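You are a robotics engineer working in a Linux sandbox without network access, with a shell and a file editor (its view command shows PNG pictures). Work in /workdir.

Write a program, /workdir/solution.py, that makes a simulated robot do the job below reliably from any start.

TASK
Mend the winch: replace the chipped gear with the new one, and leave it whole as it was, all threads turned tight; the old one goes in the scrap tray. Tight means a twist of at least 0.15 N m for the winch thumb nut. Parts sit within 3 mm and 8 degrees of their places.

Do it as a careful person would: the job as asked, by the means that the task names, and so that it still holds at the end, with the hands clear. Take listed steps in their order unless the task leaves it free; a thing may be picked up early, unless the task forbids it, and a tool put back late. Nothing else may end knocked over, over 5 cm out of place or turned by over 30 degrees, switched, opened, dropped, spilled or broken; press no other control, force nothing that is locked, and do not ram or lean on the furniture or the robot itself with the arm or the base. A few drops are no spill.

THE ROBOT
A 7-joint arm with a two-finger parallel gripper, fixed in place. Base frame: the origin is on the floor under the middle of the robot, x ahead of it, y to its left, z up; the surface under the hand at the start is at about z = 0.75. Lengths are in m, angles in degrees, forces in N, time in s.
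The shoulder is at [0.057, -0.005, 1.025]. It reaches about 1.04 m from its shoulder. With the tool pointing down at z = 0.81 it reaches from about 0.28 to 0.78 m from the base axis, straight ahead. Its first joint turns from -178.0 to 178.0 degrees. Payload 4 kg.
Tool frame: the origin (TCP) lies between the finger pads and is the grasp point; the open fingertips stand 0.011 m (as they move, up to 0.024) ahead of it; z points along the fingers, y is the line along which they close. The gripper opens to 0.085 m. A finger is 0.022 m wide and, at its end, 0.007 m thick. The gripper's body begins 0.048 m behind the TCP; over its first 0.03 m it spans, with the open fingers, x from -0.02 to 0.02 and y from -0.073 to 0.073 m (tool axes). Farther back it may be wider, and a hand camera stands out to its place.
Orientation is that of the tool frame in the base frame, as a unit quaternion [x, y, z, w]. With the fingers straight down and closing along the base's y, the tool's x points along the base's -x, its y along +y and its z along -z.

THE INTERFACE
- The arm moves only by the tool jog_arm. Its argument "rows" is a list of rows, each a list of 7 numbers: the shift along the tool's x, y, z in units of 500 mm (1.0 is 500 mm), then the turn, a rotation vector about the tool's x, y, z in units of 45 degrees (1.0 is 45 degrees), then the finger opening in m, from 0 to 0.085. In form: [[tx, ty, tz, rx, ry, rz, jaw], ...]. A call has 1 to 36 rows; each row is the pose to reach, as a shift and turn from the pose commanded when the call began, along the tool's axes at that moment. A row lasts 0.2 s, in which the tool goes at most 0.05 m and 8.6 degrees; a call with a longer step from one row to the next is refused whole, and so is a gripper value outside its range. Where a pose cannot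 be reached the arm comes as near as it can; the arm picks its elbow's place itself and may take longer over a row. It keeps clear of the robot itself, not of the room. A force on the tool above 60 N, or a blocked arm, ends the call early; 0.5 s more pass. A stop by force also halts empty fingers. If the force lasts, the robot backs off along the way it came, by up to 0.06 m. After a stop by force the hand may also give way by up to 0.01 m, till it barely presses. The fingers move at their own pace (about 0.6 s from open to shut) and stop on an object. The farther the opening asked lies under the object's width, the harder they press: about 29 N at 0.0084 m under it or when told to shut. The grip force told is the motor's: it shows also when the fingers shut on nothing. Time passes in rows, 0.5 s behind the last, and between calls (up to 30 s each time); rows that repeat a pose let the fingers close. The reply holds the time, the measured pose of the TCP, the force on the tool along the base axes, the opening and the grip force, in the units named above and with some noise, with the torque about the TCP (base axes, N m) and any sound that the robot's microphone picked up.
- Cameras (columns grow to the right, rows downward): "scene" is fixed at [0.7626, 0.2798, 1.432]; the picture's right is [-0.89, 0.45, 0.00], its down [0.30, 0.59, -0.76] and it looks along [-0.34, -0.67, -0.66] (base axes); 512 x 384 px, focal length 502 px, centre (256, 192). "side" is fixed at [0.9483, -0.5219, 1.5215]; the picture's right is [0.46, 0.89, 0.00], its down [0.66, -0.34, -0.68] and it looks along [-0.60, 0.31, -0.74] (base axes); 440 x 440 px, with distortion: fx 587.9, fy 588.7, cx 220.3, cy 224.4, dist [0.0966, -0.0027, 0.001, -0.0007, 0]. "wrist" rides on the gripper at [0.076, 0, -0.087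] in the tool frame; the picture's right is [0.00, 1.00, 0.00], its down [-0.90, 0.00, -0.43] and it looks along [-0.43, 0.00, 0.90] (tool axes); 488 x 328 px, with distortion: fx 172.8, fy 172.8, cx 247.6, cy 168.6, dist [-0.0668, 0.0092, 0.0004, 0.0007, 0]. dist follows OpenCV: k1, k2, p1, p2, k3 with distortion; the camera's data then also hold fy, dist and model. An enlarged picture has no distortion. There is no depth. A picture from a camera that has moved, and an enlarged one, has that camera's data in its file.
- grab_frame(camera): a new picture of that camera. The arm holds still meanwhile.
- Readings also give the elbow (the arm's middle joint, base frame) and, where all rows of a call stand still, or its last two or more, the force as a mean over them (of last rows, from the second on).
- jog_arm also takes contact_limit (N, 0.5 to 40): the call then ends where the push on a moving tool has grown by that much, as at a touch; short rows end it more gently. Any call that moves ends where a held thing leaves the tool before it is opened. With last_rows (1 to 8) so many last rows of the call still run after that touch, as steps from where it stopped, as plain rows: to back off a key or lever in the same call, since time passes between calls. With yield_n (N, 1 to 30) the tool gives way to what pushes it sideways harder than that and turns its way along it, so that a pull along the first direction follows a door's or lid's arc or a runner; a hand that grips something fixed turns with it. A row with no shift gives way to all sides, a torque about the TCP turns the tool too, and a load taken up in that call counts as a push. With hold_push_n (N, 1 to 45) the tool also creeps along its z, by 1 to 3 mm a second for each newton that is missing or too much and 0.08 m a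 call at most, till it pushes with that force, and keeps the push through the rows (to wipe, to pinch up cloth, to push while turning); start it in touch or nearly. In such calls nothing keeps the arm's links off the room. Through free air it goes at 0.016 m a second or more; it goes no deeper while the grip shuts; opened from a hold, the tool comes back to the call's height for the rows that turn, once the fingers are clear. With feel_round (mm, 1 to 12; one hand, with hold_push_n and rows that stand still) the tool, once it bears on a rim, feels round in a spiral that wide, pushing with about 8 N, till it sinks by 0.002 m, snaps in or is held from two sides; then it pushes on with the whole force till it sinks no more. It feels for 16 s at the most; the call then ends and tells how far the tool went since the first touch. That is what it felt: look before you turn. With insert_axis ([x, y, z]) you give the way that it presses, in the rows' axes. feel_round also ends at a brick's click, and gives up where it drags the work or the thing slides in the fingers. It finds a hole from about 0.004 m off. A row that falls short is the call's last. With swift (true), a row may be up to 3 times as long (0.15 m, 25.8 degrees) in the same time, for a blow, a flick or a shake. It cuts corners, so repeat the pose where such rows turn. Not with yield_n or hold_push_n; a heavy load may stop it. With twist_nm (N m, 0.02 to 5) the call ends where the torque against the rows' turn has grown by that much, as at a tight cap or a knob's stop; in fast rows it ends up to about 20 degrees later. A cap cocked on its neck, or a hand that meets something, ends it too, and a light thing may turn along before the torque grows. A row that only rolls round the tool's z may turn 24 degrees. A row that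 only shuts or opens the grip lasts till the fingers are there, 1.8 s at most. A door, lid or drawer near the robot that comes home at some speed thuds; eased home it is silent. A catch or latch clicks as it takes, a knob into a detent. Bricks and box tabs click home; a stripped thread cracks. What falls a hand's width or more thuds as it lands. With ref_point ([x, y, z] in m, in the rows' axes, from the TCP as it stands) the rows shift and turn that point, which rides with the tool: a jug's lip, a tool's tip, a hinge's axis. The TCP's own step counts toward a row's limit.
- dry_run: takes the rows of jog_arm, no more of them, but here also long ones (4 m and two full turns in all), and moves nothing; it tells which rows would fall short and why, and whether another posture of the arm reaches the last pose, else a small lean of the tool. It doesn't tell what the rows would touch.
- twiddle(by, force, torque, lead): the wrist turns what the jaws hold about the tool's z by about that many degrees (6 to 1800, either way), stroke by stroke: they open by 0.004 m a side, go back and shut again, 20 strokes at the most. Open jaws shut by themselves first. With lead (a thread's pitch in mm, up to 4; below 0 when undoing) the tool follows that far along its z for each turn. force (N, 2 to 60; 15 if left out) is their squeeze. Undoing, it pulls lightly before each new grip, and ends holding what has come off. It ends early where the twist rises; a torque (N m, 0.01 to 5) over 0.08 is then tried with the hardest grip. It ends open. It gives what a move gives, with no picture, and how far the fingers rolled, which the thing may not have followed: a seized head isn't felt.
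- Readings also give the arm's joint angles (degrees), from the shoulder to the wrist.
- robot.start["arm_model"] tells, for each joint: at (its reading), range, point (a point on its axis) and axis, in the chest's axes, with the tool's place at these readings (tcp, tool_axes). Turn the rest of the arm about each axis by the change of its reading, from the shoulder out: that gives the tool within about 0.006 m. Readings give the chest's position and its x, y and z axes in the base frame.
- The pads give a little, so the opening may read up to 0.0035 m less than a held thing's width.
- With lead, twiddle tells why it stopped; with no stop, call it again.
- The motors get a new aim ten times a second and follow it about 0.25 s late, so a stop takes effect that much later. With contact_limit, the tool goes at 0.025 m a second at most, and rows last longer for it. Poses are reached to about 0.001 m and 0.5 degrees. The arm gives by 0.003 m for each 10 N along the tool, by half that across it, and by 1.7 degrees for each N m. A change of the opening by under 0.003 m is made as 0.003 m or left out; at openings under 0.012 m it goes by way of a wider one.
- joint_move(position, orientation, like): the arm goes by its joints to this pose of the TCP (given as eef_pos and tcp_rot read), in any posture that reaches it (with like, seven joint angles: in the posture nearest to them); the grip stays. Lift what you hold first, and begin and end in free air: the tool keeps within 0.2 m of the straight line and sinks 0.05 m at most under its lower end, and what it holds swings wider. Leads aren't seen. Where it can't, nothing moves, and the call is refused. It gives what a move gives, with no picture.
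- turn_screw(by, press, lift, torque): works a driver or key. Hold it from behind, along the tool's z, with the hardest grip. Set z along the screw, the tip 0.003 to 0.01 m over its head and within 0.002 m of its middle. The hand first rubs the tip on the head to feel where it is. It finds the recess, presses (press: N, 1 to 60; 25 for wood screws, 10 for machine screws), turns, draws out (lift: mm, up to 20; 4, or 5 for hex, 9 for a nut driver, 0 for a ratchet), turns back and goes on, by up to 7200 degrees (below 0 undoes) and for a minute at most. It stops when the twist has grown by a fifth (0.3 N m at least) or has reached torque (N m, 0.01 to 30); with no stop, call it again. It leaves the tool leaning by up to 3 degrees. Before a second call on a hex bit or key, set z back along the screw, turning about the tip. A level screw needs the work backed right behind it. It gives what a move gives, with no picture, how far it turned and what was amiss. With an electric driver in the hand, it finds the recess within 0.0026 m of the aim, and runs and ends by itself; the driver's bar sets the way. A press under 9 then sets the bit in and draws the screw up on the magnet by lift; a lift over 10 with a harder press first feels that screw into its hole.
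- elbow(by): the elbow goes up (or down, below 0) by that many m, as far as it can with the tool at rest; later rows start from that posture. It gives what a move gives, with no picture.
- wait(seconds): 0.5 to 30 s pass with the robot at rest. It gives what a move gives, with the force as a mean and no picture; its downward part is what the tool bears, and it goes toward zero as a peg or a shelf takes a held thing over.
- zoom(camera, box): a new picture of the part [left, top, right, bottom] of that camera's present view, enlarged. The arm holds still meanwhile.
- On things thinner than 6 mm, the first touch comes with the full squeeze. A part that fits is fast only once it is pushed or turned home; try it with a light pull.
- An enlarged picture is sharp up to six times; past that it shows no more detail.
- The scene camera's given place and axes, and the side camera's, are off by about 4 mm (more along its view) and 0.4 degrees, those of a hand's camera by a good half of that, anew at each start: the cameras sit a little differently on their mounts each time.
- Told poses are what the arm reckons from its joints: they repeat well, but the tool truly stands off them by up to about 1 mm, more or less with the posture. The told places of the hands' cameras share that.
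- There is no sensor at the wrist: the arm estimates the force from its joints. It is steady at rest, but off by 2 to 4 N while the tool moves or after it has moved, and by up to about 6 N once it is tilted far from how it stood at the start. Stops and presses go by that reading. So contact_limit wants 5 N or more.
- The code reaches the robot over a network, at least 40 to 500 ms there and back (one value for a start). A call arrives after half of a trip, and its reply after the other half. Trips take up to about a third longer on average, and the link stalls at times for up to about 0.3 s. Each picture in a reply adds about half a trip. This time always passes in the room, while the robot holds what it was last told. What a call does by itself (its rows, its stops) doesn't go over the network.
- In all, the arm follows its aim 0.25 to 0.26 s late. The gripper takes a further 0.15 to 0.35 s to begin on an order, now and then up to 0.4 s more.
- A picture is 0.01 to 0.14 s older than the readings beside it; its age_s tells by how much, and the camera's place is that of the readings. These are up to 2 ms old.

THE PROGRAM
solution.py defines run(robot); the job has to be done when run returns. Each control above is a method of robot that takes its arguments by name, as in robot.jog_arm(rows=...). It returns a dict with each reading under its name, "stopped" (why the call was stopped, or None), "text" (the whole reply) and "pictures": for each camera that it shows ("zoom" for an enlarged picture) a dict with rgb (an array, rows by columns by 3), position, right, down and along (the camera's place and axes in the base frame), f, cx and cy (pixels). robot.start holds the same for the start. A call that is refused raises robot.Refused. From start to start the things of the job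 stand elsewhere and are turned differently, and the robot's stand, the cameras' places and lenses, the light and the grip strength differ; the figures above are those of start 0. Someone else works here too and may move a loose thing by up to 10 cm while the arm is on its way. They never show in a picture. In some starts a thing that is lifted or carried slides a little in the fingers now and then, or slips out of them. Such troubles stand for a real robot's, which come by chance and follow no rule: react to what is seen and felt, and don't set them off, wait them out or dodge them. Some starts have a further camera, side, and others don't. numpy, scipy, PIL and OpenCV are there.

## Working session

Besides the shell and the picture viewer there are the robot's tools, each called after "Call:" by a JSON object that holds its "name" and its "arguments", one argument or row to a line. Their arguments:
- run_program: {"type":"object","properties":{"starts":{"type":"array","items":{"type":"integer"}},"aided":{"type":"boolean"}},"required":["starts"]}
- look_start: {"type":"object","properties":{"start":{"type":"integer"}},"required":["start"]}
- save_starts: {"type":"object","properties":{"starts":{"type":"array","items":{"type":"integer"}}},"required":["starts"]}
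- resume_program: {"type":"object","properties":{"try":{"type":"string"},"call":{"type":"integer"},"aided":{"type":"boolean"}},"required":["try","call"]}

Start 0 reads:
time: 0.0
eef_pos: [0.3885, -0.3338, 1.0431]
tcp_rot: [0.0, 1.0, -0.001, 0.001]
force: [0.0, 0.0, 0.0]
torque: [0.0, 0.0, 0.0]
opening: 0.0853
grasp_force: 0.1
joint angles: [-31.8, 22.6, 21.1, 79.6, -8.1, 79.2, -127.1]
elbow: [0.1961, -0.091, 1.412]
chest position: [0.0001, 0.0, 1.0248]
chest axes: [[1.0, 0.0002, 0.0], [-0.0002, 1.0, 0.0], [0.0, 0.0, 1.0]]
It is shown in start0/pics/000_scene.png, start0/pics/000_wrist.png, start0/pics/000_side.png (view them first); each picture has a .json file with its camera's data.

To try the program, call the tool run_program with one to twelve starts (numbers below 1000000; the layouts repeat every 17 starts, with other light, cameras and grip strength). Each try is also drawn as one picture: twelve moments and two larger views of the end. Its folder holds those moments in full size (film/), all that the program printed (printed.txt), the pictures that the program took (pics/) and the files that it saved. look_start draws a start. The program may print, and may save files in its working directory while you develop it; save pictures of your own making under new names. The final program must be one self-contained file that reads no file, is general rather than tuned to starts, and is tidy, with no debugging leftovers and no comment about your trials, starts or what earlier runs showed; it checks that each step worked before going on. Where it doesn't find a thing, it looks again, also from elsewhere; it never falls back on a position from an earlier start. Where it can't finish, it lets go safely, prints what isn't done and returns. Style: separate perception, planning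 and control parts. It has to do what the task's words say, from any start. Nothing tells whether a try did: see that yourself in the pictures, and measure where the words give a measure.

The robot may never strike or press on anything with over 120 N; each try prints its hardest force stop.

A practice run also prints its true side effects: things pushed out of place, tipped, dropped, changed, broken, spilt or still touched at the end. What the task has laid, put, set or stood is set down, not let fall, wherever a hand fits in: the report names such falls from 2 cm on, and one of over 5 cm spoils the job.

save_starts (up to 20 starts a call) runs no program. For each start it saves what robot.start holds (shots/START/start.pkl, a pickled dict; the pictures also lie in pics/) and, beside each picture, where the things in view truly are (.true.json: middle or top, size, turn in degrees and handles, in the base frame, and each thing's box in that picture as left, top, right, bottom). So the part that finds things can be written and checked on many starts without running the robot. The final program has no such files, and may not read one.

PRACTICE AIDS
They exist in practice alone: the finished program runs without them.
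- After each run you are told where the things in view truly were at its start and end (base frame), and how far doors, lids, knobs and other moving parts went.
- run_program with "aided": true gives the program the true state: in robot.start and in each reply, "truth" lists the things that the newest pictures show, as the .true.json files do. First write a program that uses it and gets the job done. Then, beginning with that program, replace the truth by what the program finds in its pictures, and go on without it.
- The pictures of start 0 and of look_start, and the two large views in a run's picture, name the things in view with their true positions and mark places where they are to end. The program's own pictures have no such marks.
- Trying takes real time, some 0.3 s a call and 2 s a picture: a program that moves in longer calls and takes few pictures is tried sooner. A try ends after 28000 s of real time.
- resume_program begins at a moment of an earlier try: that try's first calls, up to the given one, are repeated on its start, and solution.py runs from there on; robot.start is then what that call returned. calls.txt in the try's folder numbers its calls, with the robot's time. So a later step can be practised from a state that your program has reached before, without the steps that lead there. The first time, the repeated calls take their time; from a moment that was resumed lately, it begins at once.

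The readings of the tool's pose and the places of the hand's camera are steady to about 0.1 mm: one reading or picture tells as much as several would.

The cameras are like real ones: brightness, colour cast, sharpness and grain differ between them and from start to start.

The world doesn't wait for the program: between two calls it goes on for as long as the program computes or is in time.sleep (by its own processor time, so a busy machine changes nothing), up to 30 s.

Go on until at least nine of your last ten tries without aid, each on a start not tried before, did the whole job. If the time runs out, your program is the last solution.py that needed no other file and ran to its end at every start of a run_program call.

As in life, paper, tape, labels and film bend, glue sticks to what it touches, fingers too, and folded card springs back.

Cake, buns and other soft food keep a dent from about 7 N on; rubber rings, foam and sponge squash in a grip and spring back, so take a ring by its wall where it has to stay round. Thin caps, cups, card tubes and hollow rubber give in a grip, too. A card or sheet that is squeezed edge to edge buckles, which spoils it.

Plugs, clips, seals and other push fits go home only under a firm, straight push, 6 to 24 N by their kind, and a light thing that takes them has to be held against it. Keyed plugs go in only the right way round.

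```bash
cd /workdir; ls -laR . | head -50; cat start0/pics/*.json; nproc; free -g; python3 -c "import cv2, scipy, numpy; print(cv2.__version__, scipy.__version__, numpy.__version__)"; pip list 2>/dev/null
```

```text
.:
total 16
drwxr-xr-x  4 agent agent 4096 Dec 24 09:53 .
drwxr-xr-x 22 root  root  4096 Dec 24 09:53 ..
drwxr-xr-x  2 agent agent 4096 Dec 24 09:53 pics
drwxr-xr-x  3 agent agent 4096 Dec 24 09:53 start0

./pics:
total 8
drwxr-xr-x 2 agent agent 4096 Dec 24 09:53 .
drwxr-xr-x 4 agent agent 4096 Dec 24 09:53 ..

./start0:
total 12
drwxr-xr-x 3 agent agent 4096 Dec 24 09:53 .
drwxr-xr-x 4 agent agent 4096 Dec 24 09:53 ..
drwxr-xr-x 2 agent agent 4096 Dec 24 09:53 pics

./start0/pics:
total 896
drwxr-xr-x 2 agent agent   4096 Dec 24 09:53 .
drwxr-xr-x 3 agent agent   4096 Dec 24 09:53 ..
-rw-r--r-- 1 agent agent    197 Jan  1  1970 000_scene.json
-rw-r--r-- 1 agent agent 358859 Jan  1  1970 000_scene.png
-rw-r--r-- 1 agent agent    275 Jan  1  1970 000_side.json
-rw-r--r-- 1 agent agent 264927 Jan  1  1970 000_side.png
-rw-r--r-- 1 agent agent    274 Jan  1  1970 000_wrist.json
-rw-r--r-- 1 agent agent 267140 Jan  1  1970 000_wrist.png
{"position": [0.7626, 0.2798, 1.432], "right": [-0.8929, 0.4502, 0.0], "down": [0.2951, 0.5852, -0.7553], "along": [-0.3401, -0.6744, -0.6554], "f": 502.5, "cx": 256.0, "cy": 192.0, "age_s": 0.026}{"position": [0.9483, -0.5219, 1.5215], "right": [0.4554, 0.8903, 0.0], "down": [0.6561, -0.3356, -0.676], "along": [-0.6018, 0.3078, -0.7369], "f": 587.9, "cx": 220.3, "cy": 224.4, "fy": 588.7, "dist": [0.0966, -0.0027, 0.001, -0.0007, 0], "model": "radial", "age_s": 0.037}{"position": [0.313, -0.3338, 1.1303], "right": [-0.0001, 1.0, -0.0021], "down": [0.9021, 0.001, 0.4315], "along": [0.4315, -0.0018, -0.9021], "f": 172.8, "cx": 247.6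, "cy": 168.6, "fy": 172.8, "dist": [-0.0668, 0.0092, 0.0004, 0.0007, 0], "model": "radial", "age_s": 0.028}2
               total        used        free      shared  buff/cache   available
Mem:               3           0           3           0           0           3
Swap:              0           0           0
4.12.0 1.16.1 2.3.5
```

View /workdir/start0/pics/000_scene.png

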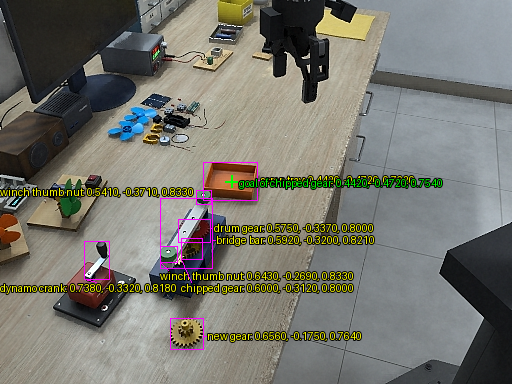

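View /workdir/start0/pics/000_wrist.png

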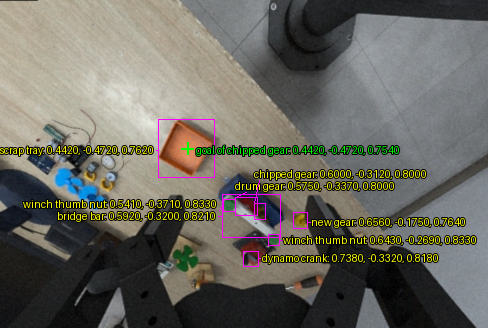

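View /workdir/start0/pics/000_side.png

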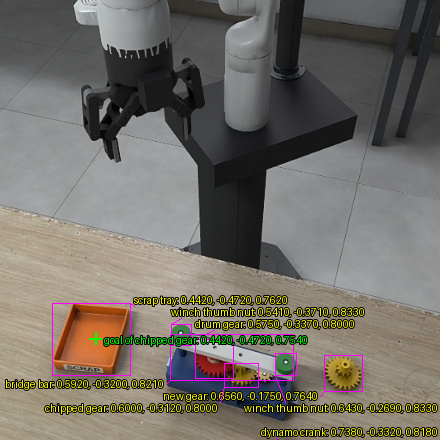

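Call:
{"name": "save_starts", "arguments": {
  "starts": [0,1,2,3,4,5,6,7,8,9,10,11,12,13,14,15,16]
}}

```text
shots/0: start.pkl, pics/000_scene.true.json, pics/000_wrist.true.json, pics/000_side.true.json
shots/1: start.pkl, pics/000_scene.true.json, pics/000_wrist.true.json, pics/000_side.true.json
shots/2: start.pkl, pics/000_scene.true.json, pics/000_wrist.true.json, pics/000_side.true.json
shots/3: start.pkl, pics/000_scene.true.json, pics/000_wrist.true.json, pics/000_side.true.json
shots/4: start.pkl, pics/000_scene.true.json, pics/000_wrist.true.json, pics/000_side.true.json
shots/5: start.pkl, pics/000_scene.true.json, pics/000_wrist.true.json, pics/000_side.true.json
shots/6: start.pkl, pics/000_scene.true.json, pics/000_wrist.true.json, pics/000_side.true.json
shots/7: start.pkl, pics/000_scene.true.json, pics/000_wrist.true.json, pics/000_side.true.json
shots/8: start.pkl, pics/000_scene.true.json, pics/000_wrist.true.json, pics/000_side.true.json
shots/9: start.pkl, pics/000_scene.true.json, pics/000_wrist.true.json, pics/000_side.true.json
shots/10: start.pkl, pics/000_scene.true.json, pics/000_wrist.true.json, pics/000_side.true.json
shots/11: start.pkl, pics/000_scene.true.json, pics/000_wrist.true.json, pics/000_side.true.json
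shots/12: start.pkl, pics/000_scene.true.json, pics/000_wrist.true.json, pics/000_side.true.json
shots/13: start.pkl, pics/000_scene.true.json, pics/000_wrist.true.json, pics/000_side.true.json
shots/14: start.pkl, pics/000_scene.true.json, pics/000_wrist.true.json, pics/000_side.true.json
shots/15: start.pkl, pics/000_scene.true.json, pics/000_wrist.true.json, pics/000_side.true.json
shots/16: start.pkl, pics/000_scene.true.json, pics/000_wrist.true.json, pics/000_side.true.json
```

```bash
cd /workdir; ls shots/0 shots/0/pics; cat shots/0/pics/000_scene.true.json; echo; python3 -c "
import pickle
d=pickle.load(open('shots/0/start.pkl','rb'))
for k,v in d.items():
    if k=='pictures':
        for c,p in v.items(): print(c,{kk:(vv if kk!='rgb' else vv.shape) for kk,vv in p.items()})
    else: print(k,':',v)
"
```

```text
shots/0:
pics
start.pkl

shots/0/pics:
000_scene.json
000_scene.png
000_scene.true.json
000_side.json
000_side.png
000_side.true.json
000_wrist.json
000_wrist.png
000_wrist.true.json
{"time_s": 0.0, "things": [{"name": "new gear", "centre": [0.656, -0.175, 0.764], "size": [0.051, 0.051, 0.029], "yaw": -7.0, "tilt": 0, "foot_top_z": [0.75, 0.779], "box": [170, 318, 203, 349]}, {"name": "drum gear", "centre": [0.575, -0.337, 0.8], "size": [0.055, 0.055, 0.029], "yaw": -135.0, "tilt": 0, "foot_top_z": [0.786, 0.815], "box": [178, 219, 210, 242]}, {"name": "bridge bar", "centre": [0.592, -0.32, 0.821], "size": [0.168, 0.02, 0.01], "yaw": -135.0, "tilt": 0, "foot_top_z": [0.816, 0.826], "box": [160, 198, 212, 268]}, {"name": "winch thumb nut", "centre": [0.643, -0.269, 0.833], "size": [0.026, 0.026, 0.014], "yaw": -135.0, "tilt": 0, "foot_top_z": [0.826, 0.84], "box": [160, 246, 177, 262]}, {"name": "winch thumb nut", "centre": [0.541, -0.371, 0.833], "size":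 [0.026, 0.026, 0.014], "yaw": -135.0, "tilt": 0, "foot_top_z": [0.826, 0.84], "box": [196, 190, 211, 204]}, {"name": "chipped gear", "centre": [0.6, -0.312, 0.8], "size": [0.051, 0.051, 0.029], "yaw": -135.0, "tilt": 0, "foot_top_z": [0.786, 0.815], "box": [181, 238, 202, 259]}, {"name": "scrap tray", "top": [0.442, -0.472, 0.754], "size": [0.08, 0.092], "yaw": 56.0}, {"name": "scrap tray", "centre": [0.442, -0.472, 0.762], "size": [0.088, 0.1, 0.024], "yaw": 56.0, "tilt": 0, "foot_top_z": [0.75, 0.774], "box": [203, 162, 257, 200]}, {"name": "dynamo crank", "centre": [0.738, -0.332, 0.818], "handles": [[0.733, -0.337, 0.826]], "moves": "turns", "axis": [0.0, 0.0, -1.0], "pivot": [0.764, -0.311, 0.804], "now": 0.0, "shut_open": [0.0, 360.0], "box": [84, 241, 109, 279]}]}
stopped : None
text : time: 0.0
eef_pos: [0.3885, -0.3338, 1.0431]
tcp_rot: [0.0, 1.0, -0.001, 0.001]
force: [0.0, 0.0, 0.0]
torque: [0.0, 0.0, 0.0]
opening: 0.0853
grasp_force: 0.1
joint angles: [-31.8, 22.6, 21.1, 79.6, -8.1, 79.2, -127.1]
elbow: [0.1961, -0.091, 1.412]
chest position: [0.0001, 0.0, 1.0248]
chest axes: [[1.0, 0.0002, 0.0], [-0.0002, 1.0, 0.0], [0.0, 0.0, 1.0]]
time : 0.0
eef_pos : [0.3885, -0.3338, 1.0431]
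tcp_rot : [0.0, 1.0, -0.001, 0.001]
force : [0.0, 0.0, 0.0]
torque : [0.0, 0.0, 0.0]
opening : 0.0853
grasp_force : 0.1
joint angles : [-31.8, 22.6, 21.1, 79.6, -8.1, 79.2, -127.1]
elbow : [0.1961, -0.091, 1.412]
chest position : [0.0001, 0.0, 1.0248]
chest axes : [[1.0, 0.0002, 0.0], [-0.0002, 1.0, 0.0], [0.0, 0.0, 1.0]]
scene {'position': array([0.7626, 0.2798, 1.432 ]), 'right': array([-0.8929,  0.4502,  0.    ]), 'down': array([ 0.2951,  0.5852, -0.7553]), 'along': array([-0.3401, -0.6744, -0.6554]), 'f': 502.5, 'cx': 256.0, 'cy': 192.0, 'age_s': 0.026, 'rgb': (384, 512, 3)}
wrist {'position': array([ 0.313 , -0.3338,  1.1303]), 'right': array([-1.0e-04,  1.0e+00, -2.1e-03]), 'down': array([0.9021, 0.001 , 0.4315]), 'along': array([ 0.4315, -0.0018, -0.9021]), 'f': 172.8, 'cx': 247.6, 'cy': 168.6, 'fy': 172.8, 'dist': array([-0.0668,  0.0092,  0.0004,  0.0007,  0.    ]), 'model': 'radial', 'age_s': 0.028, 'rgb': (328, 488, 3)}
side {'position': array([ 0.9483, -0.5219,  1.5215]), 'right': array([0.4554, 0.8903, 0.    ]), 'down': array([ 0.6561, -0.3356, -0.676 ]), 'along': array([-0.6018,  0.3078, -0.7369]), 'f': 587.9, 'cx': 220.3, 'cy': 224.4, 'fy': 588.7, 'dist': array([ 0.0966, -0.0027,  0.001 , -0.0007,  0.    ]), 'model': 'radial', 'age_s': 0.037, 'rgb': (440, 440, 3)}
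arm_model : {'at': [-31.78, 22.64, 21.07, 79.58, -8.12, 79.18, -127.09], 'range': [[-175.0, 175.0], [-126.0, 126.0], [-175.0, 175.0], [2.0, 145.0], [-175.0, 175.0], [-117.0, 117.0], [-175.0, 175.0]], 'point': [[0.06, 0.0, -0.1284], [0.0572, -0.0046, 0.0], [0.1227, -0.0526, 0.1942], [0.1964, -0.0913, 0.3875], [0.325, -0.2507, 0.3477], [0.3879, -0.3335, 0.328], [0.3882, -0.3336, 0.1605]], 'axis': [[0.0, 0.0, 1.0], [0.5266, 0.8501, 0.0], [-0.3272, 0.2027, -0.9229], [0.7735, 0.6185, -0.1384], [-0.593, 0.7833, 0.1863], [0.7973, 0.6035, 0.0003], [-0.0011, 0.001, 1.0]], 'slides': [False, False, False, False, False, False, False], 'tcp': [0.3884, -0.3337, 0.0185], 'tool_axes': [[-1.0, -0.0007, -0.0011], [-0.0007, 1.0, -0.001], [0.0011, -0.001, -1.0]]}
```

```bash
cd /workdir; mkdir -p v; python3 -c "
import pickle,numpy as np,cv2
for cam in ['scene','wrist','side']:
    ims=[]
    for s in range(17):
        d=pickle.load(open(f'shots/{s}/start.pkl','rb'))
        p=d['pictures'].get(cam)
        im=cv2.resize(p['rgb'],(512,384)) if p else np.zeros((384,512,3),np.uint8)
        im=im.copy()
        cv2.putText(im,str(s),(5,25),0,1,(255,255,0),2)
        ims.append(im)
    ims.append(np.zeros((384,512,3),np.uint8))
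    for j in range(2):
        g=np.vstack([np.hstack(ims[j*9+i*3:j*9+i*3+3]) for i in range(3)])
        cv2.imwrite(f'v/{cam}{j}.png',g[...,::-1])
"
```

```text
(no output)
```

View /workdir/v/scene0.png

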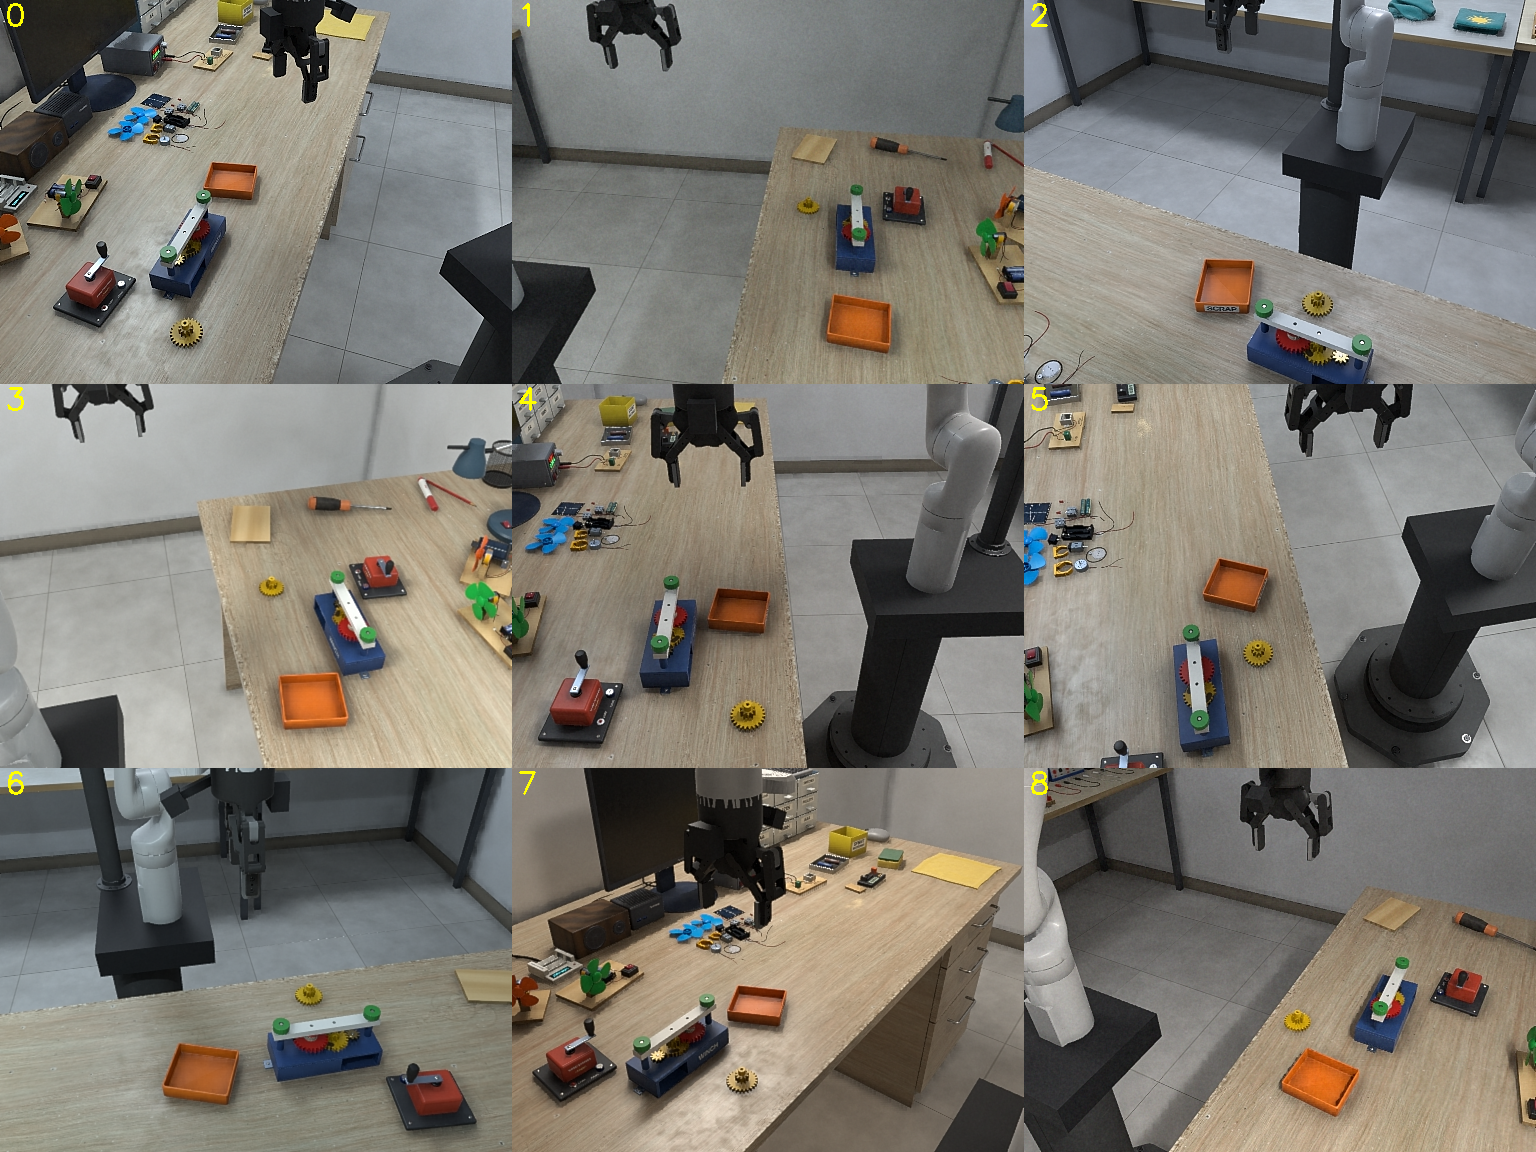

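View /workdir/v/scene1.png

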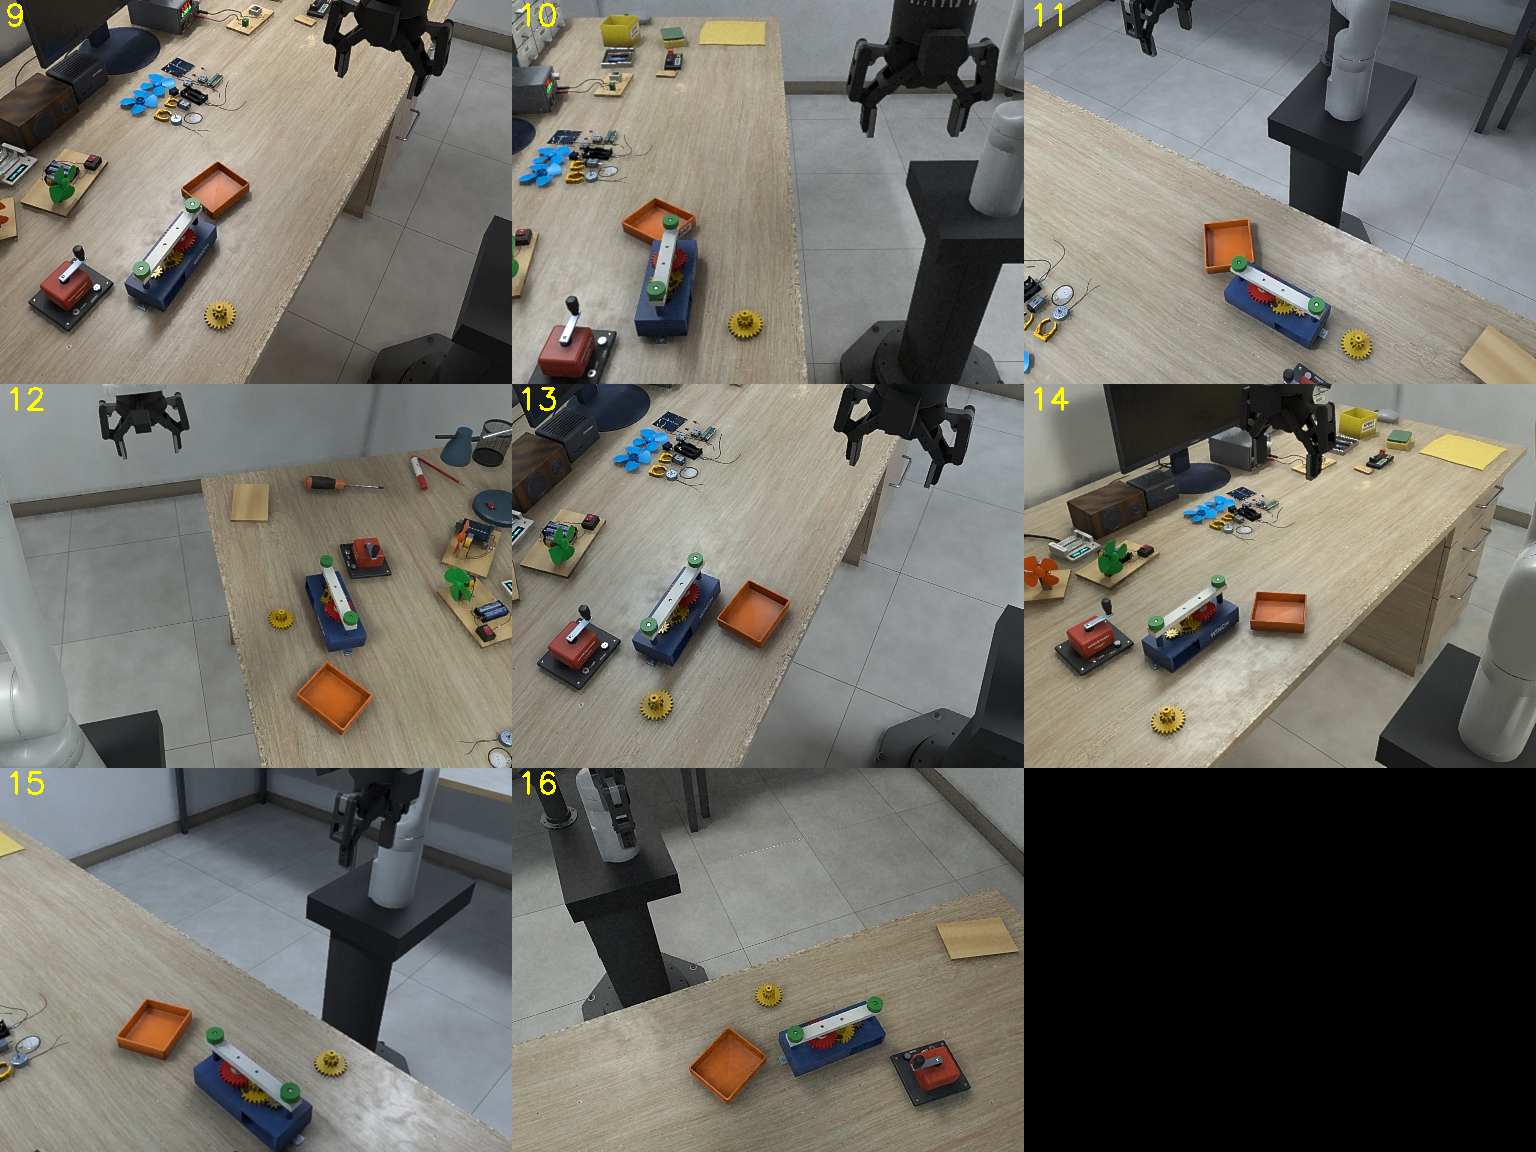

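```bash
cd /workdir; python3 -c "
import pickle,json,glob
for s in range(17):
    d=pickle.load(open(f'shots/{s}/start.pkl','rb'))
    print('==',s,d['eef_pos'],d['tcp_rot'],list(d['pictures']), d['arm_model']['point'][1], d['chest position'], d['joint angles'])
    seen={}
    for f in glob.glob(f'shots/{s}/pics/*.true.json'):
        for t in json.load(open(f))['things']:
            k=(t['name'],str(t.get('centre')))
            seen[k]=t
    for k,t in sorted(seen.items()):
        if 'centre' in t: print('   ',t['name'],t['centre'],t.get('size'),t.get('yaw'),t.get('foot_top_z'))
"
```

```text
== 0 [0.3885, -0.3338, 1.0431] [0.0, 1.0, -0.001, 0.001] ['scene', 'wrist', 'side'] [0.0572, -0.0046, 0.0] [0.0001, 0.0, 1.0248] [-31.8, 22.6, 21.1, 79.6, -8.1, 79.2, -127.1]
    bridge bar [0.592, -0.32, 0.821] [0.168, 0.02, 0.01] -135.0 [0.816, 0.826]
    chipped gear [0.6, -0.312, 0.8] [0.051, 0.051, 0.029] -135.0 [0.786, 0.815]
    drum gear [0.575, -0.337, 0.8] [0.055, 0.055, 0.029] -135.0 [0.786, 0.815]
    dynamo crank [0.738, -0.332, 0.818] None None None
    new gear [0.656, -0.175, 0.764] [0.051, 0.051, 0.029] -7.0 [0.75, 0.779]
    scrap tray [0.442, -0.472, 0.762] [0.088, 0.1, 0.024] 56.0 [0.75, 0.774]
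    winch thumb nut [0.541, -0.371, 0.833] [0.026, 0.026, 0.014] -135.0 [0.826, 0.84]
    winch thumb nut [0.643, -0.269, 0.833] [0.026, 0.026, 0.014] -135.0 [0.826, 0.84]
== 1 [0.2817, -0.2494, 1.1173] [0.0, 1.0, 0.0, 0.0] ['scene', 'wrist', 'side'] [0.0561, -0.0037, 0.0] [-0.0001, -0.0001, 1.0248] [-46.9, 2.6, 1.8, 90.7, -0.1, 86.7, -131.3]
    bridge bar [0.292, -0.645, 0.821] [0.168, 0.02, 0.01] -180.0 [0.816, 0.826]
    chipped gear [0.304, -0.645, 0.8] [0.051, 0.051, 0.029] -180.0 [0.786, 0.815]
    drum gear [0.268, -0.645, 0.8] [0.055, 0.055, 0.029] -180.0 [0.786, 0.815]
    new gear [0.4, -0.546, 0.764] [0.051, 0.051, 0.029] 118.0 [0.75, 0.779]
    winch thumb nut [0.22, -0.645, 0.833] [0.026, 0.026, 0.014] -180.0 [0.826, 0.84]
    winch thumb nut [0.364, -0.645, 0.833] [0.026, 0.026, 0.014] -180.0 [0.826, 0.84]
== 2 [-0.0547, -0.3721, 1.1129] [0.001, 1.0, 0.0, 0.0] ['scene', 'wrist', 'side'] [0.0548, 0.0014, 0.0] [0.0001, 0.0, 1.0248] [-105.2, 10.3, 2.7, 82.7, -0.5, 87.0, -72.2]
    bridge bar [0.192, -0.645, 0.821] [0.168, 0.02, 0.01] 180.0 [0.816, 0.826]
    chipped gear [0.204, -0.645, 0.8] [0.051, 0.051, 0.029] 180.0 [0.786, 0.815]
    drum gear [0.168, -0.645, 0.8] [0.055, 0.055, 0.029] 180.0 [0.786, 0.815]
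    new gear [0.164, -0.541, 0.764] [0.051, 0.051, 0.029] 108.0 [0.75, 0.779]
    scrap tray [0.011, -0.575, 0.762] [0.088, 0.1, 0.024] 22.0 [0.75, 0.774]
    winch thumb nut [0.12, -0.645, 0.833] [0.026, 0.026, 0.014] 180.0 [0.826, 0.84]
    winch thumb nut [0.264, -0.645, 0.833] [0.026, 0.026, 0.014] 180.0 [0.826, 0.84]
== 3 [0.4208, -0.1861, 1.0846] [-0.001, 1.0, -0.001, 0.0] ['scene', 'wrist', 'side'] [0.06, -0.0054, 0.0] [0.0001, -0.0, 1.0247] [0.4, 14.0, 36.6, 85.6, -8.2, 83.2, -143.6]
    bridge bar [0.192, -0.545, 0.821] [0.168, 0.02, 0.01] -180.0 [0.816, 0.826]
    chipped gear [0.204, -0.545, 0.8] [0.051, 0.051, 0.029] -180.0 [0.786, 0.815]
    drum gear [0.168, -0.545, 0.8] [0.055, 0.055, 0.029] -180.0 [0.786, 0.815]
    new gear [0.347, -0.443, 0.764] [0.051, 0.051, 0.029] -142.0 [0.75, 0.779]
    plywood board [0.57, -0.45, 0.754] [0.14, 0.09, 0.008] 166.0 [0.75, 0.758]
    winch thumb nut [0.12, -0.545, 0.833] [0.026, 0.026, 0.014] -180.0 [0.826, 0.84]
    winch thumb nut [0.264, -0.545, 0.833] [0.026, 0.026, 0.014] -180.0 [0.826, 0.84]
== 4 [0.2022, -0.413, 1.0448] [0.001, 1.0, 0.0, 0.0] ['scene', 'wrist', 'side'] [0.0549, -0.0018, 0.0] [-0.0, 0.0001, 1.0249] [-70.7, 18.0, 0.7, 85.0, -0.2, 77.0, -108.7]
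    bridge bar [0.242, -0.495, 0.821] [0.168, 0.02, 0.01] 180.0 [0.816, 0.826]
    chipped gear [0.254, -0.495, 0.8] [0.051, 0.051, 0.029] 180.0 [0.786, 0.815]
    drum gear [0.218, -0.495, 0.8] [0.055, 0.055, 0.029] 180.0 [0.786, 0.815]
    dynamo crank [0.336, -0.607, 0.818] None None None
    fan switch [0.127, -0.763, 0.776] None None None
    hand dynamo [0.37, -0.61, 0.773] [0.104, 0.092, 0.046] 175.0 [0.75, 0.796]
    new gear [0.384, -0.369, 0.764] [0.051, 0.051, 0.029] 148.0 [0.75, 0.779]
    propeller [0.221, -0.739, 0.81] [0.078, 0.078, 0.013] -172.0 [0.771, 0.849]
    scrap tray [0.162, -0.382, 0.762] [0.088, 0.1, 0.024] 171.0 [0.75, 0.774]
    winch thumb nut [0.17, -0.495, 0.833] [0.026, 0.026, 0.014] 180.0 [0.826, 0.84]
    winch thumb nut [0.314, -0.495, 0.833] [0.026, 0.026, 0.014] 180.0 [0.826, 0.84]
== 5 [0.1065, -0.3608, 1.1242] [0.0, 1.0, 0.0, 0.0] ['scene', 'wrist', 'side'] [0.0547, -0.0007, 0.0] [-0.0001, -0.0001, 1.0248] [-82.5, 6.8, 0.5, 84.8, -0.1, 88.4, -97.0]
    bridge bar [0.242, -0.595, 0.821] [0.168, 0.02, 0.01] -180.0 [0.816, 0.826]
    chipped gear [0.254, -0.595, 0.8] [0.051, 0.051, 0.029] -180.0 [0.786, 0.815]
    drum gear [0.218, -0.595, 0.8] [0.055, 0.055, 0.029] -180.0 [0.786, 0.815]
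    new gear [0.18, -0.492, 0.764] [0.051, 0.051, 0.029] -164.0 [0.75, 0.779]
    scrap tray [0.037, -0.51, 0.762] [0.088, 0.1, 0.024] 154.0 [0.75, 0.774]
    winch thumb nut [0.17, -0.595, 0.833] [0.026, 0.026, 0.014] -180.0 [0.826, 0.84]
    winch thumb nut [0.314, -0.595, 0.833] [0.026, 0.026, 0.014] -180.0 [0.826, 0.84]
== 6 [0.1787, -0.4234, 1.0592] [-0.001, 1.0, 0.0, 0.0] ['scene', 'wrist', 'side'] [0.0548, -0.0015, 0.0] [-0.0, -0.0, 1.0249] [-74.1, 18.1, 0.5, 82.2, -0.1, 79.7, -105.3]
    black motor lead [-0.015, -0.651, 0.751] None None None
    bridge bar [0.292, -0.495, 0.821] [0.168, 0.02, 0.01] -180.0 [0.816, 0.826]
    chipped gear [0.304, -0.495, 0.8] [0.051, 0.051, 0.029] -180.0 [0.786, 0.815]
    drum gear [0.268, -0.495, 0.8] [0.055, 0.055, 0.029] -180.0 [0.786, 0.815]
    dynamo crank [0.387, -0.607, 0.818] None None None
    fan switch [0.177, -0.763, 0.776] None None None
    hand dynamo [0.42, -0.61, 0.773] [0.104, 0.092, 0.046] 175.0 [0.75, 0.796]
    new gear [0.31, -0.354, 0.764] [0.051, 0.051, 0.029] 88.0 [0.75, 0.779]
    propeller [0.271, -0.739, 0.81] [0.078, 0.078, 0.013] -172.0 [0.771, 0.849]
    red motor lead [-0.009, -0.651, 0.751] None None None
    scrap tray [0.096, -0.5, 0.762] [0.088, 0.1, 0.024] -111.0 [0.75, 0.774]
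    winch thumb nut [0.22, -0.495, 0.833] [0.026, 0.026, 0.014] -180.0 [0.826, 0.84]
    winch thumb nut [0.364, -0.495, 0.833] [0.026, 0.026, 0.014] -180.0 [0.826, 0.84]
== 7 [0.179, -0.4229, 1.0682] [-0.001, 1.0, 0.001, 0.0] ['scene', 'wrist', 'side'] [0.0548, -0.0015, 0.0] [-0.0, 0.0002, 1.0247] [-74.1, 17.9, 0.5, 80.9, -0.2, 81.4, -105.3]
    bridge bar [0.192, -0.545, 0.821] [0.168, 0.02, 0.01] -180.0 [0.816, 0.826]
    chipped gear [0.204, -0.545, 0.8] [0.051, 0.051, 0.029] -180.0 [0.786, 0.815]
    drum gear [0.168, -0.545, 0.8] [0.055, 0.055, 0.029] -180.0 [0.786, 0.815]
    dynamo crank [0.287, -0.657, 0.818] None None None
    hand dynamo [0.32, -0.66, 0.773] [0.104, 0.092, 0.046] 175.0 [0.75, 0.796]
    new gear [0.168, -0.429, 0.764] [0.051, 0.051, 0.029] -110.0 [0.75, 0.779]
    propeller [0.171, -0.789, 0.81] [0.078, 0.078, 0.013] -172.0 [0.771, 0.849]
    scrap tray [0.001, -0.53, 0.762] [0.088, 0.1, 0.024] -153.0 [0.75, 0.774]
    winch thumb nut [0.12, -0.545, 0.833] [0.026, 0.026, 0.014] -180.0 [0.826, 0.84]
    winch thumb nut [0.264, -0.545, 0.833] [0.026, 0.026, 0.014] -180.0 [0.826, 0.84]
== 8 [0.2956, -0.3523, 1.0811] [0.0, 1.0, 0.0, 0.0] ['scene', 'wrist', 'side'] [0.0556, -0.0031, 0.0] [-0.0003, 0.0, 1.0248] [-54.3, 15.3, 2.9, 82.0, -0.8, 82.7, -122.9]
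    bridge bar [0.342, -0.545, 0.821] [0.168, 0.02, 0.01] 180.0 [0.816, 0.826]
    chipped gear [0.354, -0.545, 0.8] [0.051, 0.051, 0.029] 180.0 [0.786, 0.815]
    drum gear [0.318, -0.545, 0.8] [0.055, 0.055, 0.029] 180.0 [0.786, 0.815]
    dynamo crank [0.436, -0.657, 0.818] None None None
    new gear [0.254, -0.397, 0.764] [0.051, 0.051, 0.029] -63.0 [0.75, 0.779]
    scrap tray [0.138, -0.493, 0.762] [0.088, 0.1, 0.024] 176.0 [0.75, 0.774]
    winch thumb nut [0.27, -0.545, 0.833] [0.026, 0.026, 0.014] 180.0 [0.826, 0.84]
    winch thumb nut [0.414, -0.545, 0.833] [0.026, 0.026, 0.014] 180.0 [0.826, 0.84]
== 9 [0.1162, -0.3574, 1.112] [0.0, 1.0, 0.001, 0.0] ['scene', 'wrist', 'side'] [0.0547, -0.0008, 0.0] [-0.0, -0.0001, 1.0248] [-81.4, 6.7, -0.2, 87.2, 0.0, 86.3, -98.8]
    bridge bar [0.292, -0.595, 0.821] [0.168, 0.02, 0.01] 180.0 [0.816, 0.826]
    chipped gear [0.304, -0.595, 0.8] [0.051, 0.051, 0.029] 180.0 [0.786, 0.815]
    drum gear [0.268, -0.595, 0.8] [0.055, 0.055, 0.029] 180.0 [0.786, 0.815]
    new gear [0.338, -0.477, 0.764] [0.051, 0.051, 0.029] -41.0 [0.75, 0.779]
    scrap tray [0.119, -0.615, 0.762] [0.088, 0.1, 0.024] 75.0 [0.75, 0.774]
    winch thumb nut [0.22, -0.595, 0.833] [0.026, 0.026, 0.014] 180.0 [0.826, 0.84]
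    winch thumb nut [0.364, -0.595, 0.833] [0.026, 0.026, 0.014] 180.0 [0.826, 0.84]
== 10 [0.3606, -0.2852, 1.0884] [0.0, 1.0, 0.0, 0.0] ['scene', 'wrist', 'side'] [0.0566, -0.0042, 0.0] [-0.0, 0.0, 1.0249] [-39.4, 13.9, 5.7, 82.5, -1.4, 83.6, -135.0]
    bridge bar [0.292, -0.595, 0.821] [0.168, 0.02, 0.01] 180.0 [0.816, 0.826]
    chipped gear [0.304, -0.595, 0.8] [0.051, 0.051, 0.029] 180.0 [0.786, 0.815]
    drum gear [0.268, -0.595, 0.8] [0.055, 0.055, 0.029] 180.0 [0.786, 0.815]
    new gear [0.359, -0.476, 0.764] [0.051, 0.051, 0.029] 121.0 [0.75, 0.779]
    winch thumb nut [0.22, -0.595, 0.833] [0.026, 0.026, 0.014] 180.0 [0.826, 0.84]
    winch thumb nut [0.364, -0.595, 0.833] [0.026, 0.026, 0.014] 180.0 [0.826, 0.84]
== 11 [-0.1375, -0.35, 1.0678] [0.0, 1.0, 0.0, 0.0] ['scene', 'wrist', 'side'] [0.0553, 0.0027, 0.0] [-0.0002, -0.0001, 1.0248] [-119.6, 12.8, 0.1, 87.8, 0.0, 79.4, -60.4]
    bridge bar [0.192, -0.545, 0.821] [0.168, 0.02, 0.01] -180.0 [0.816, 0.826]
    chipped gear [0.204, -0.545, 0.8] [0.051, 0.051, 0.029] -180.0 [0.786, 0.815]
    drum gear [0.168, -0.545, 0.8] [0.055, 0.055, 0.029] -180.0 [0.786, 0.815]
    new gear [0.338, -0.533, 0.764] [0.051, 0.051, 0.029] 37.0 [0.75, 0.779]
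    scrap tray [0.052, -0.489, 0.762] [0.088, 0.1, 0.024] -141.0 [0.75, 0.774]
    winch thumb nut [0.12, -0.545, 0.833] [0.026, 0.026, 0.014] -180.0 [0.826, 0.84]
    winch thumb nut [0.264, -0.545, 0.833] [0.026, 0.026, 0.014] -180.0 [0.826, 0.84]
== 12 [0.511, -0.1895, 1.044] [0.0, 1.0, 0.0, 0.001] ['scene', 'wrist', 'side'] [0.0599, -0.0054, 0.0] [0.0001, -0.0002, 1.0249] [-0.9, 27.3, 36.6, 75.3, -16.1, 82.4, -143.5]
    bridge bar [0.292, -0.495, 0.821] [0.168, 0.02, 0.01] 180.0 [0.816, 0.826]
    chipped gear [0.304, -0.495, 0.8] [0.051, 0.051, 0.029] 180.0 [0.786, 0.815]
    drum gear [0.268, -0.495, 0.8] [0.055, 0.055, 0.029] 180.0 [0.786, 0.815]
    new gear [0.301, -0.389, 0.764] [0.051, 0.051, 0.029] 61.0 [0.75, 0.779]
    plywood board [0.67, -0.4, 0.754] [0.14, 0.09, 0.008] 166.0 [0.75, 0.758]
    winch thumb nut [0.22, -0.495, 0.833] [0.026, 0.026, 0.014] 180.0 [0.826, 0.84]
    winch thumb nut [0.364, -0.495, 0.833] [0.026, 0.026, 0.014] 180.0 [0.826, 0.84]
== 13 [0.0799, -0.3679, 1.109] [0.0, 1.0, 0.0, 0.0] ['scene', 'wrist', 'side'] [0.0546, -0.0003, 0.0] [0.0001, 0.0001, 1.0248] [-87.0, 7.5, 0.2, 86.8, -0.1, 85.8, -92.8]
    bridge bar [0.192, -0.645, 0.821] [0.168, 0.02, 0.01] -180.0 [0.816, 0.826]
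    chipped gear [0.204, -0.645, 0.8] [0.051, 0.051, 0.029] -180.0 [0.786, 0.815]
    drum gear [0.168, -0.645, 0.8] [0.055, 0.055, 0.029] -180.0 [0.786, 0.815]
    new gear [0.344, -0.597, 0.764] [0.051, 0.051, 0.029] -155.0 [0.75, 0.779]
    scrap tray [0.132, -0.531, 0.762] [0.088, 0.1, 0.024] -97.0 [0.75, 0.774]
    winch thumb nut [0.12, -0.645, 0.833] [0.026, 0.026, 0.014] -180.0 [0.826, 0.84]
    winch thumb nut [0.264, -0.645, 0.833] [0.026, 0.026, 0.014] -180.0 [0.826, 0.84]
== 14 [0.0922, -0.365, 1.088] [0.0, 1.0, 0.0, 0.0] ['scene', 'wrist', 'side'] [0.0546, -0.0004, 0.0] [0.0001, 0.0003, 1.0248] [-85.2, 7.5, 0.0, 90.6, 0.0, 81.9, -94.8]
    bridge bar [0.192, -0.495, 0.821] [0.168, 0.02, 0.01] 180.0 [0.816, 0.826]
    chipped gear [0.204, -0.495, 0.8] [0.051, 0.051, 0.029] 180.0 [0.786, 0.815]
    drum gear [0.168, -0.495, 0.8] [0.055, 0.055, 0.029] 180.0 [0.786, 0.815]
    dynamo crank [0.286, -0.607, 0.818] None None None
    new gear [0.345, -0.391, 0.764] [0.051, 0.051, 0.029] 5.0 [0.75, 0.779]
    scrap tray [0.051, -0.409, 0.762] [0.088, 0.1, 0.024] -147.0 [0.75, 0.774]
    winch thumb nut [0.12, -0.495, 0.833] [0.026, 0.026, 0.014] 180.0 [0.826, 0.84]
    winch thumb nut [0.264, -0.495, 0.833] [0.026, 0.026, 0.014] 180.0 [0.826, 0.84]
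== 15 [0.2258, -0.4003, 1.0581] [0.0, 1.0, 0.0, 0.0] ['scene', 'wrist', 'side'] [0.0551, -0.0021, 0.0] [0.0002, -0.0002, 1.0249] [-66.9, 17.2, 1.0, 83.6, -0.3, 79.2, -112.1]
    bridge bar [0.242, -0.645, 0.821] [0.168, 0.02, 0.01] 180.0 [0.816, 0.826]
    chipped gear [0.254, -0.645, 0.8] [0.051, 0.051, 0.029] 180.0 [0.786, 0.815]
    drum gear [0.218, -0.645, 0.8] [0.055, 0.055, 0.029] 180.0 [0.786, 0.815]
    dynamo crank [0.336, -0.757, 0.818] None None None
    new gear [0.281, -0.51, 0.764] [0.051, 0.051, 0.029] -109.0 [0.75, 0.779]
    scrap tray [0.032, -0.658, 0.762] [0.088, 0.1, 0.024] -155.0 [0.75, 0.774]
    winch thumb nut [0.17, -0.645, 0.833] [0.026, 0.026, 0.014] 180.0 [0.826, 0.84]
    winch thumb nut [0.314, -0.645, 0.833] [0.026, 0.026, 0.014] 180.0 [0.826, 0.84]
== 16 [0.0625, -0.3712, 1.0953] [0.001, 1.0, 0.0, 0.0] ['scene', 'wrist', 'side'] [0.0546, -0.0001, 0.0] [-0.0001, -0.0001, 1.025] [-88.7, 8.0, 1.3, 88.7, -0.2, 83.3, -90.0]
    bridge bar [0.292, -0.645, 0.821] [0.168, 0.02, 0.01] 180.0 [0.816, 0.826]
    chipped gear [0.304, -0.645, 0.8] [0.051, 0.051, 0.029] 180.0 [0.786, 0.815]
    drum gear [0.268, -0.645, 0.8] [0.055, 0.055, 0.029] 180.0 [0.786, 0.815]
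    new gear [0.228, -0.516, 0.764] [0.051, 0.051, 0.029] -146.0 [0.75, 0.779]
    scrap tray [0.111, -0.622, 0.762] [0.088, 0.1, 0.024] 118.0 [0.75, 0.774]
    winch thumb nut [0.22, -0.645, 0.833] [0.026, 0.026, 0.014] 180.0 [0.826, 0.84]
    winch thumb nut [0.364, -0.645, 0.833] [0.026, 0.026, 0.014] 180.0 [0.826, 0.84]
```

```bash
cd /workdir; mkdir -p dev; cat > dev/lib0.py <<'EOF'
import numpy as np, cv2, pickle
from scipy.spatial.transform import Rotation as Rot

def down(yaw):
    """tool pointing down, tool x at this heading (deg)"""
    c,s=np.cos(np.radians(yaw)),np.sin(np.radians(yaw))
    return Rot.from_matrix(np.array([[c,s,0],[s,-c,0],[0,0,-1.]]))

def project(cam,P):
    P=np.atleast_2d(P)-cam['position']
    x=P@cam['right'];y=P@cam['down'];z=P@cam['along']
    x=x/z;y=y/z
    if cam.get('dist') is not None:
        k1,k2,p1,p2,k3=cam['dist'];r=x*x+y*y;g=1+k1*r+k2*r*r+k3*r**3
        x,y=x*g+2*p1*x*y+p2*(r+2*x*x),y*g+p1*(r+2*y*y)+2*p2*x*y
    return np.c_[cam['cx']+cam['f']*x,cam['cy']+cam.get('fy',cam['f'])*y]

class Arm:
    def __init__(s,robot):
        s.r=robot; s.last=robot.start
        s.p=np.array(s.last['eef_pos'],float); s.R=Rot.from_quat(s.last['tcp_rot']); s.jaw=0.085
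        s.shots=[]
    def sync(s):
        s.p=np.array(s.last['eef_pos'],float); s.R=Rot.from_quat(s.last['tcp_rot'])
    def log(s,tag):
        l=s.last
        print(tag,'t',l['time'],'p',l['eef_pos'],'q',l['tcp_rot'],'F',l['force'],'T',l['torque'],'o',l['opening'],'g',l['grasp_force'],'stop',l['stopped'])
    def move(s,p=None,R=None,jaw=None,step=0.04,turn=8,hold=0,**kw):
        p=s.p if p is None else np.array(p,float); R=s.R if R is None else R
        if jaw is not None: s.jaw=jaw
        while True:
            d=s.R.inv().apply(p-s.p); rv=np.degrees((s.R.inv()*R).as_rotvec())
            n=max(1,int(np.ceil(max(np.linalg.norm(d)/step,np.linalg.norm(rv)/turn))))
            m=min(n,36-hold)
            rows=[[*(d*k/n/0.5),*(rv*k/n/45),s.jaw] for k in range(1,m+1)]
            if m==n: rows+=[rows[-1]]*hold
            s.last=s.r.jog_arm(rows=[[float(v) for v in r] for r in rows],**kw)
            if s.last['stopped']: s.sync(); return s.last
            s.p=s.p+(p-s.p)*m/n; s.R=s.R*Rot.from_rotvec(np.radians(rv*m/n))
            if m==n: return s.last
    def zoom(s,camn,P,half,tag=''):
        if camn=='wrist':
            cam=s.r.grab_frame(camera='wrist')['pictures']['wrist']
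        else: cam=s.r.start['pictures'][camn]
        u=project(cam,P)[0]; H,W=cam['rgb'].shape[:2]
        hw=half; hh=half*H/W
        u[0]=np.clip(u[0],hw,W-hw);u[1]=np.clip(u[1],hh,H-hh)
        z=s.r.zoom(camera=camn,box=[float(u[0]-hw),float(u[1]-hh),float(u[0]+hw),float(u[1]+hh)])
        return z['pictures']['zoom']
def truth(rep,name):
    return [t for t in rep['truth'] if t['name']==name and 'centre' in t]
EOF
cat dev/lib0.py > solution.py; cat >> solution.py <<'EOF'
def run(robot):
    print(robot.start.keys()); 
    tr=robot.start['truth']
    print(type(tr), tr if not isinstance(tr,list) else tr[0])
    a=Arm(robot)
    bar=truth(robot.start,'bridge bar')[0]; c=np.array(bar['centre']); ng=np.array(truth(robot.start,'new gear')[0]['centre'])
    z=a.zoom('scene',c,55); print({k:(v if k!='rgb' else v.shape) for k,v in z.items()})
    a.zoom('side',c,70)
    a.zoom('side',ng,30)
    r=a.move(c+[0,0,0.12],down(90)); print(r['text']); print(r['pictures'].keys())
    z=a.zoom('wrist',c,110); print({k:(v if k!='rgb' else v.shape) for k,v in z.items()})
    a.move(c+[0,0.06,0.06],down(90)); a.log('')
    z=a.zoom('wrist',c-[0,0,0.02],110)
    z=a.zoom('wrist',c-[-0.01,0,0.02],50); print({k:(v if k!='rgb' else v.shape) for k,v in z.items()})
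    a.move(ng+[0,0,0.2],down(90))
    a.move(ng+[0,0,0.06],down(90))
    z=a.zoom('wrist',ng,45)
    a.move(ng+[0,-0.06,0.1],down(90))
    z=a.zoom('wrist',ng,45)
    a.move(ng+[0,0,0.2],down(90))
EOF
```

```text
(no output)
```

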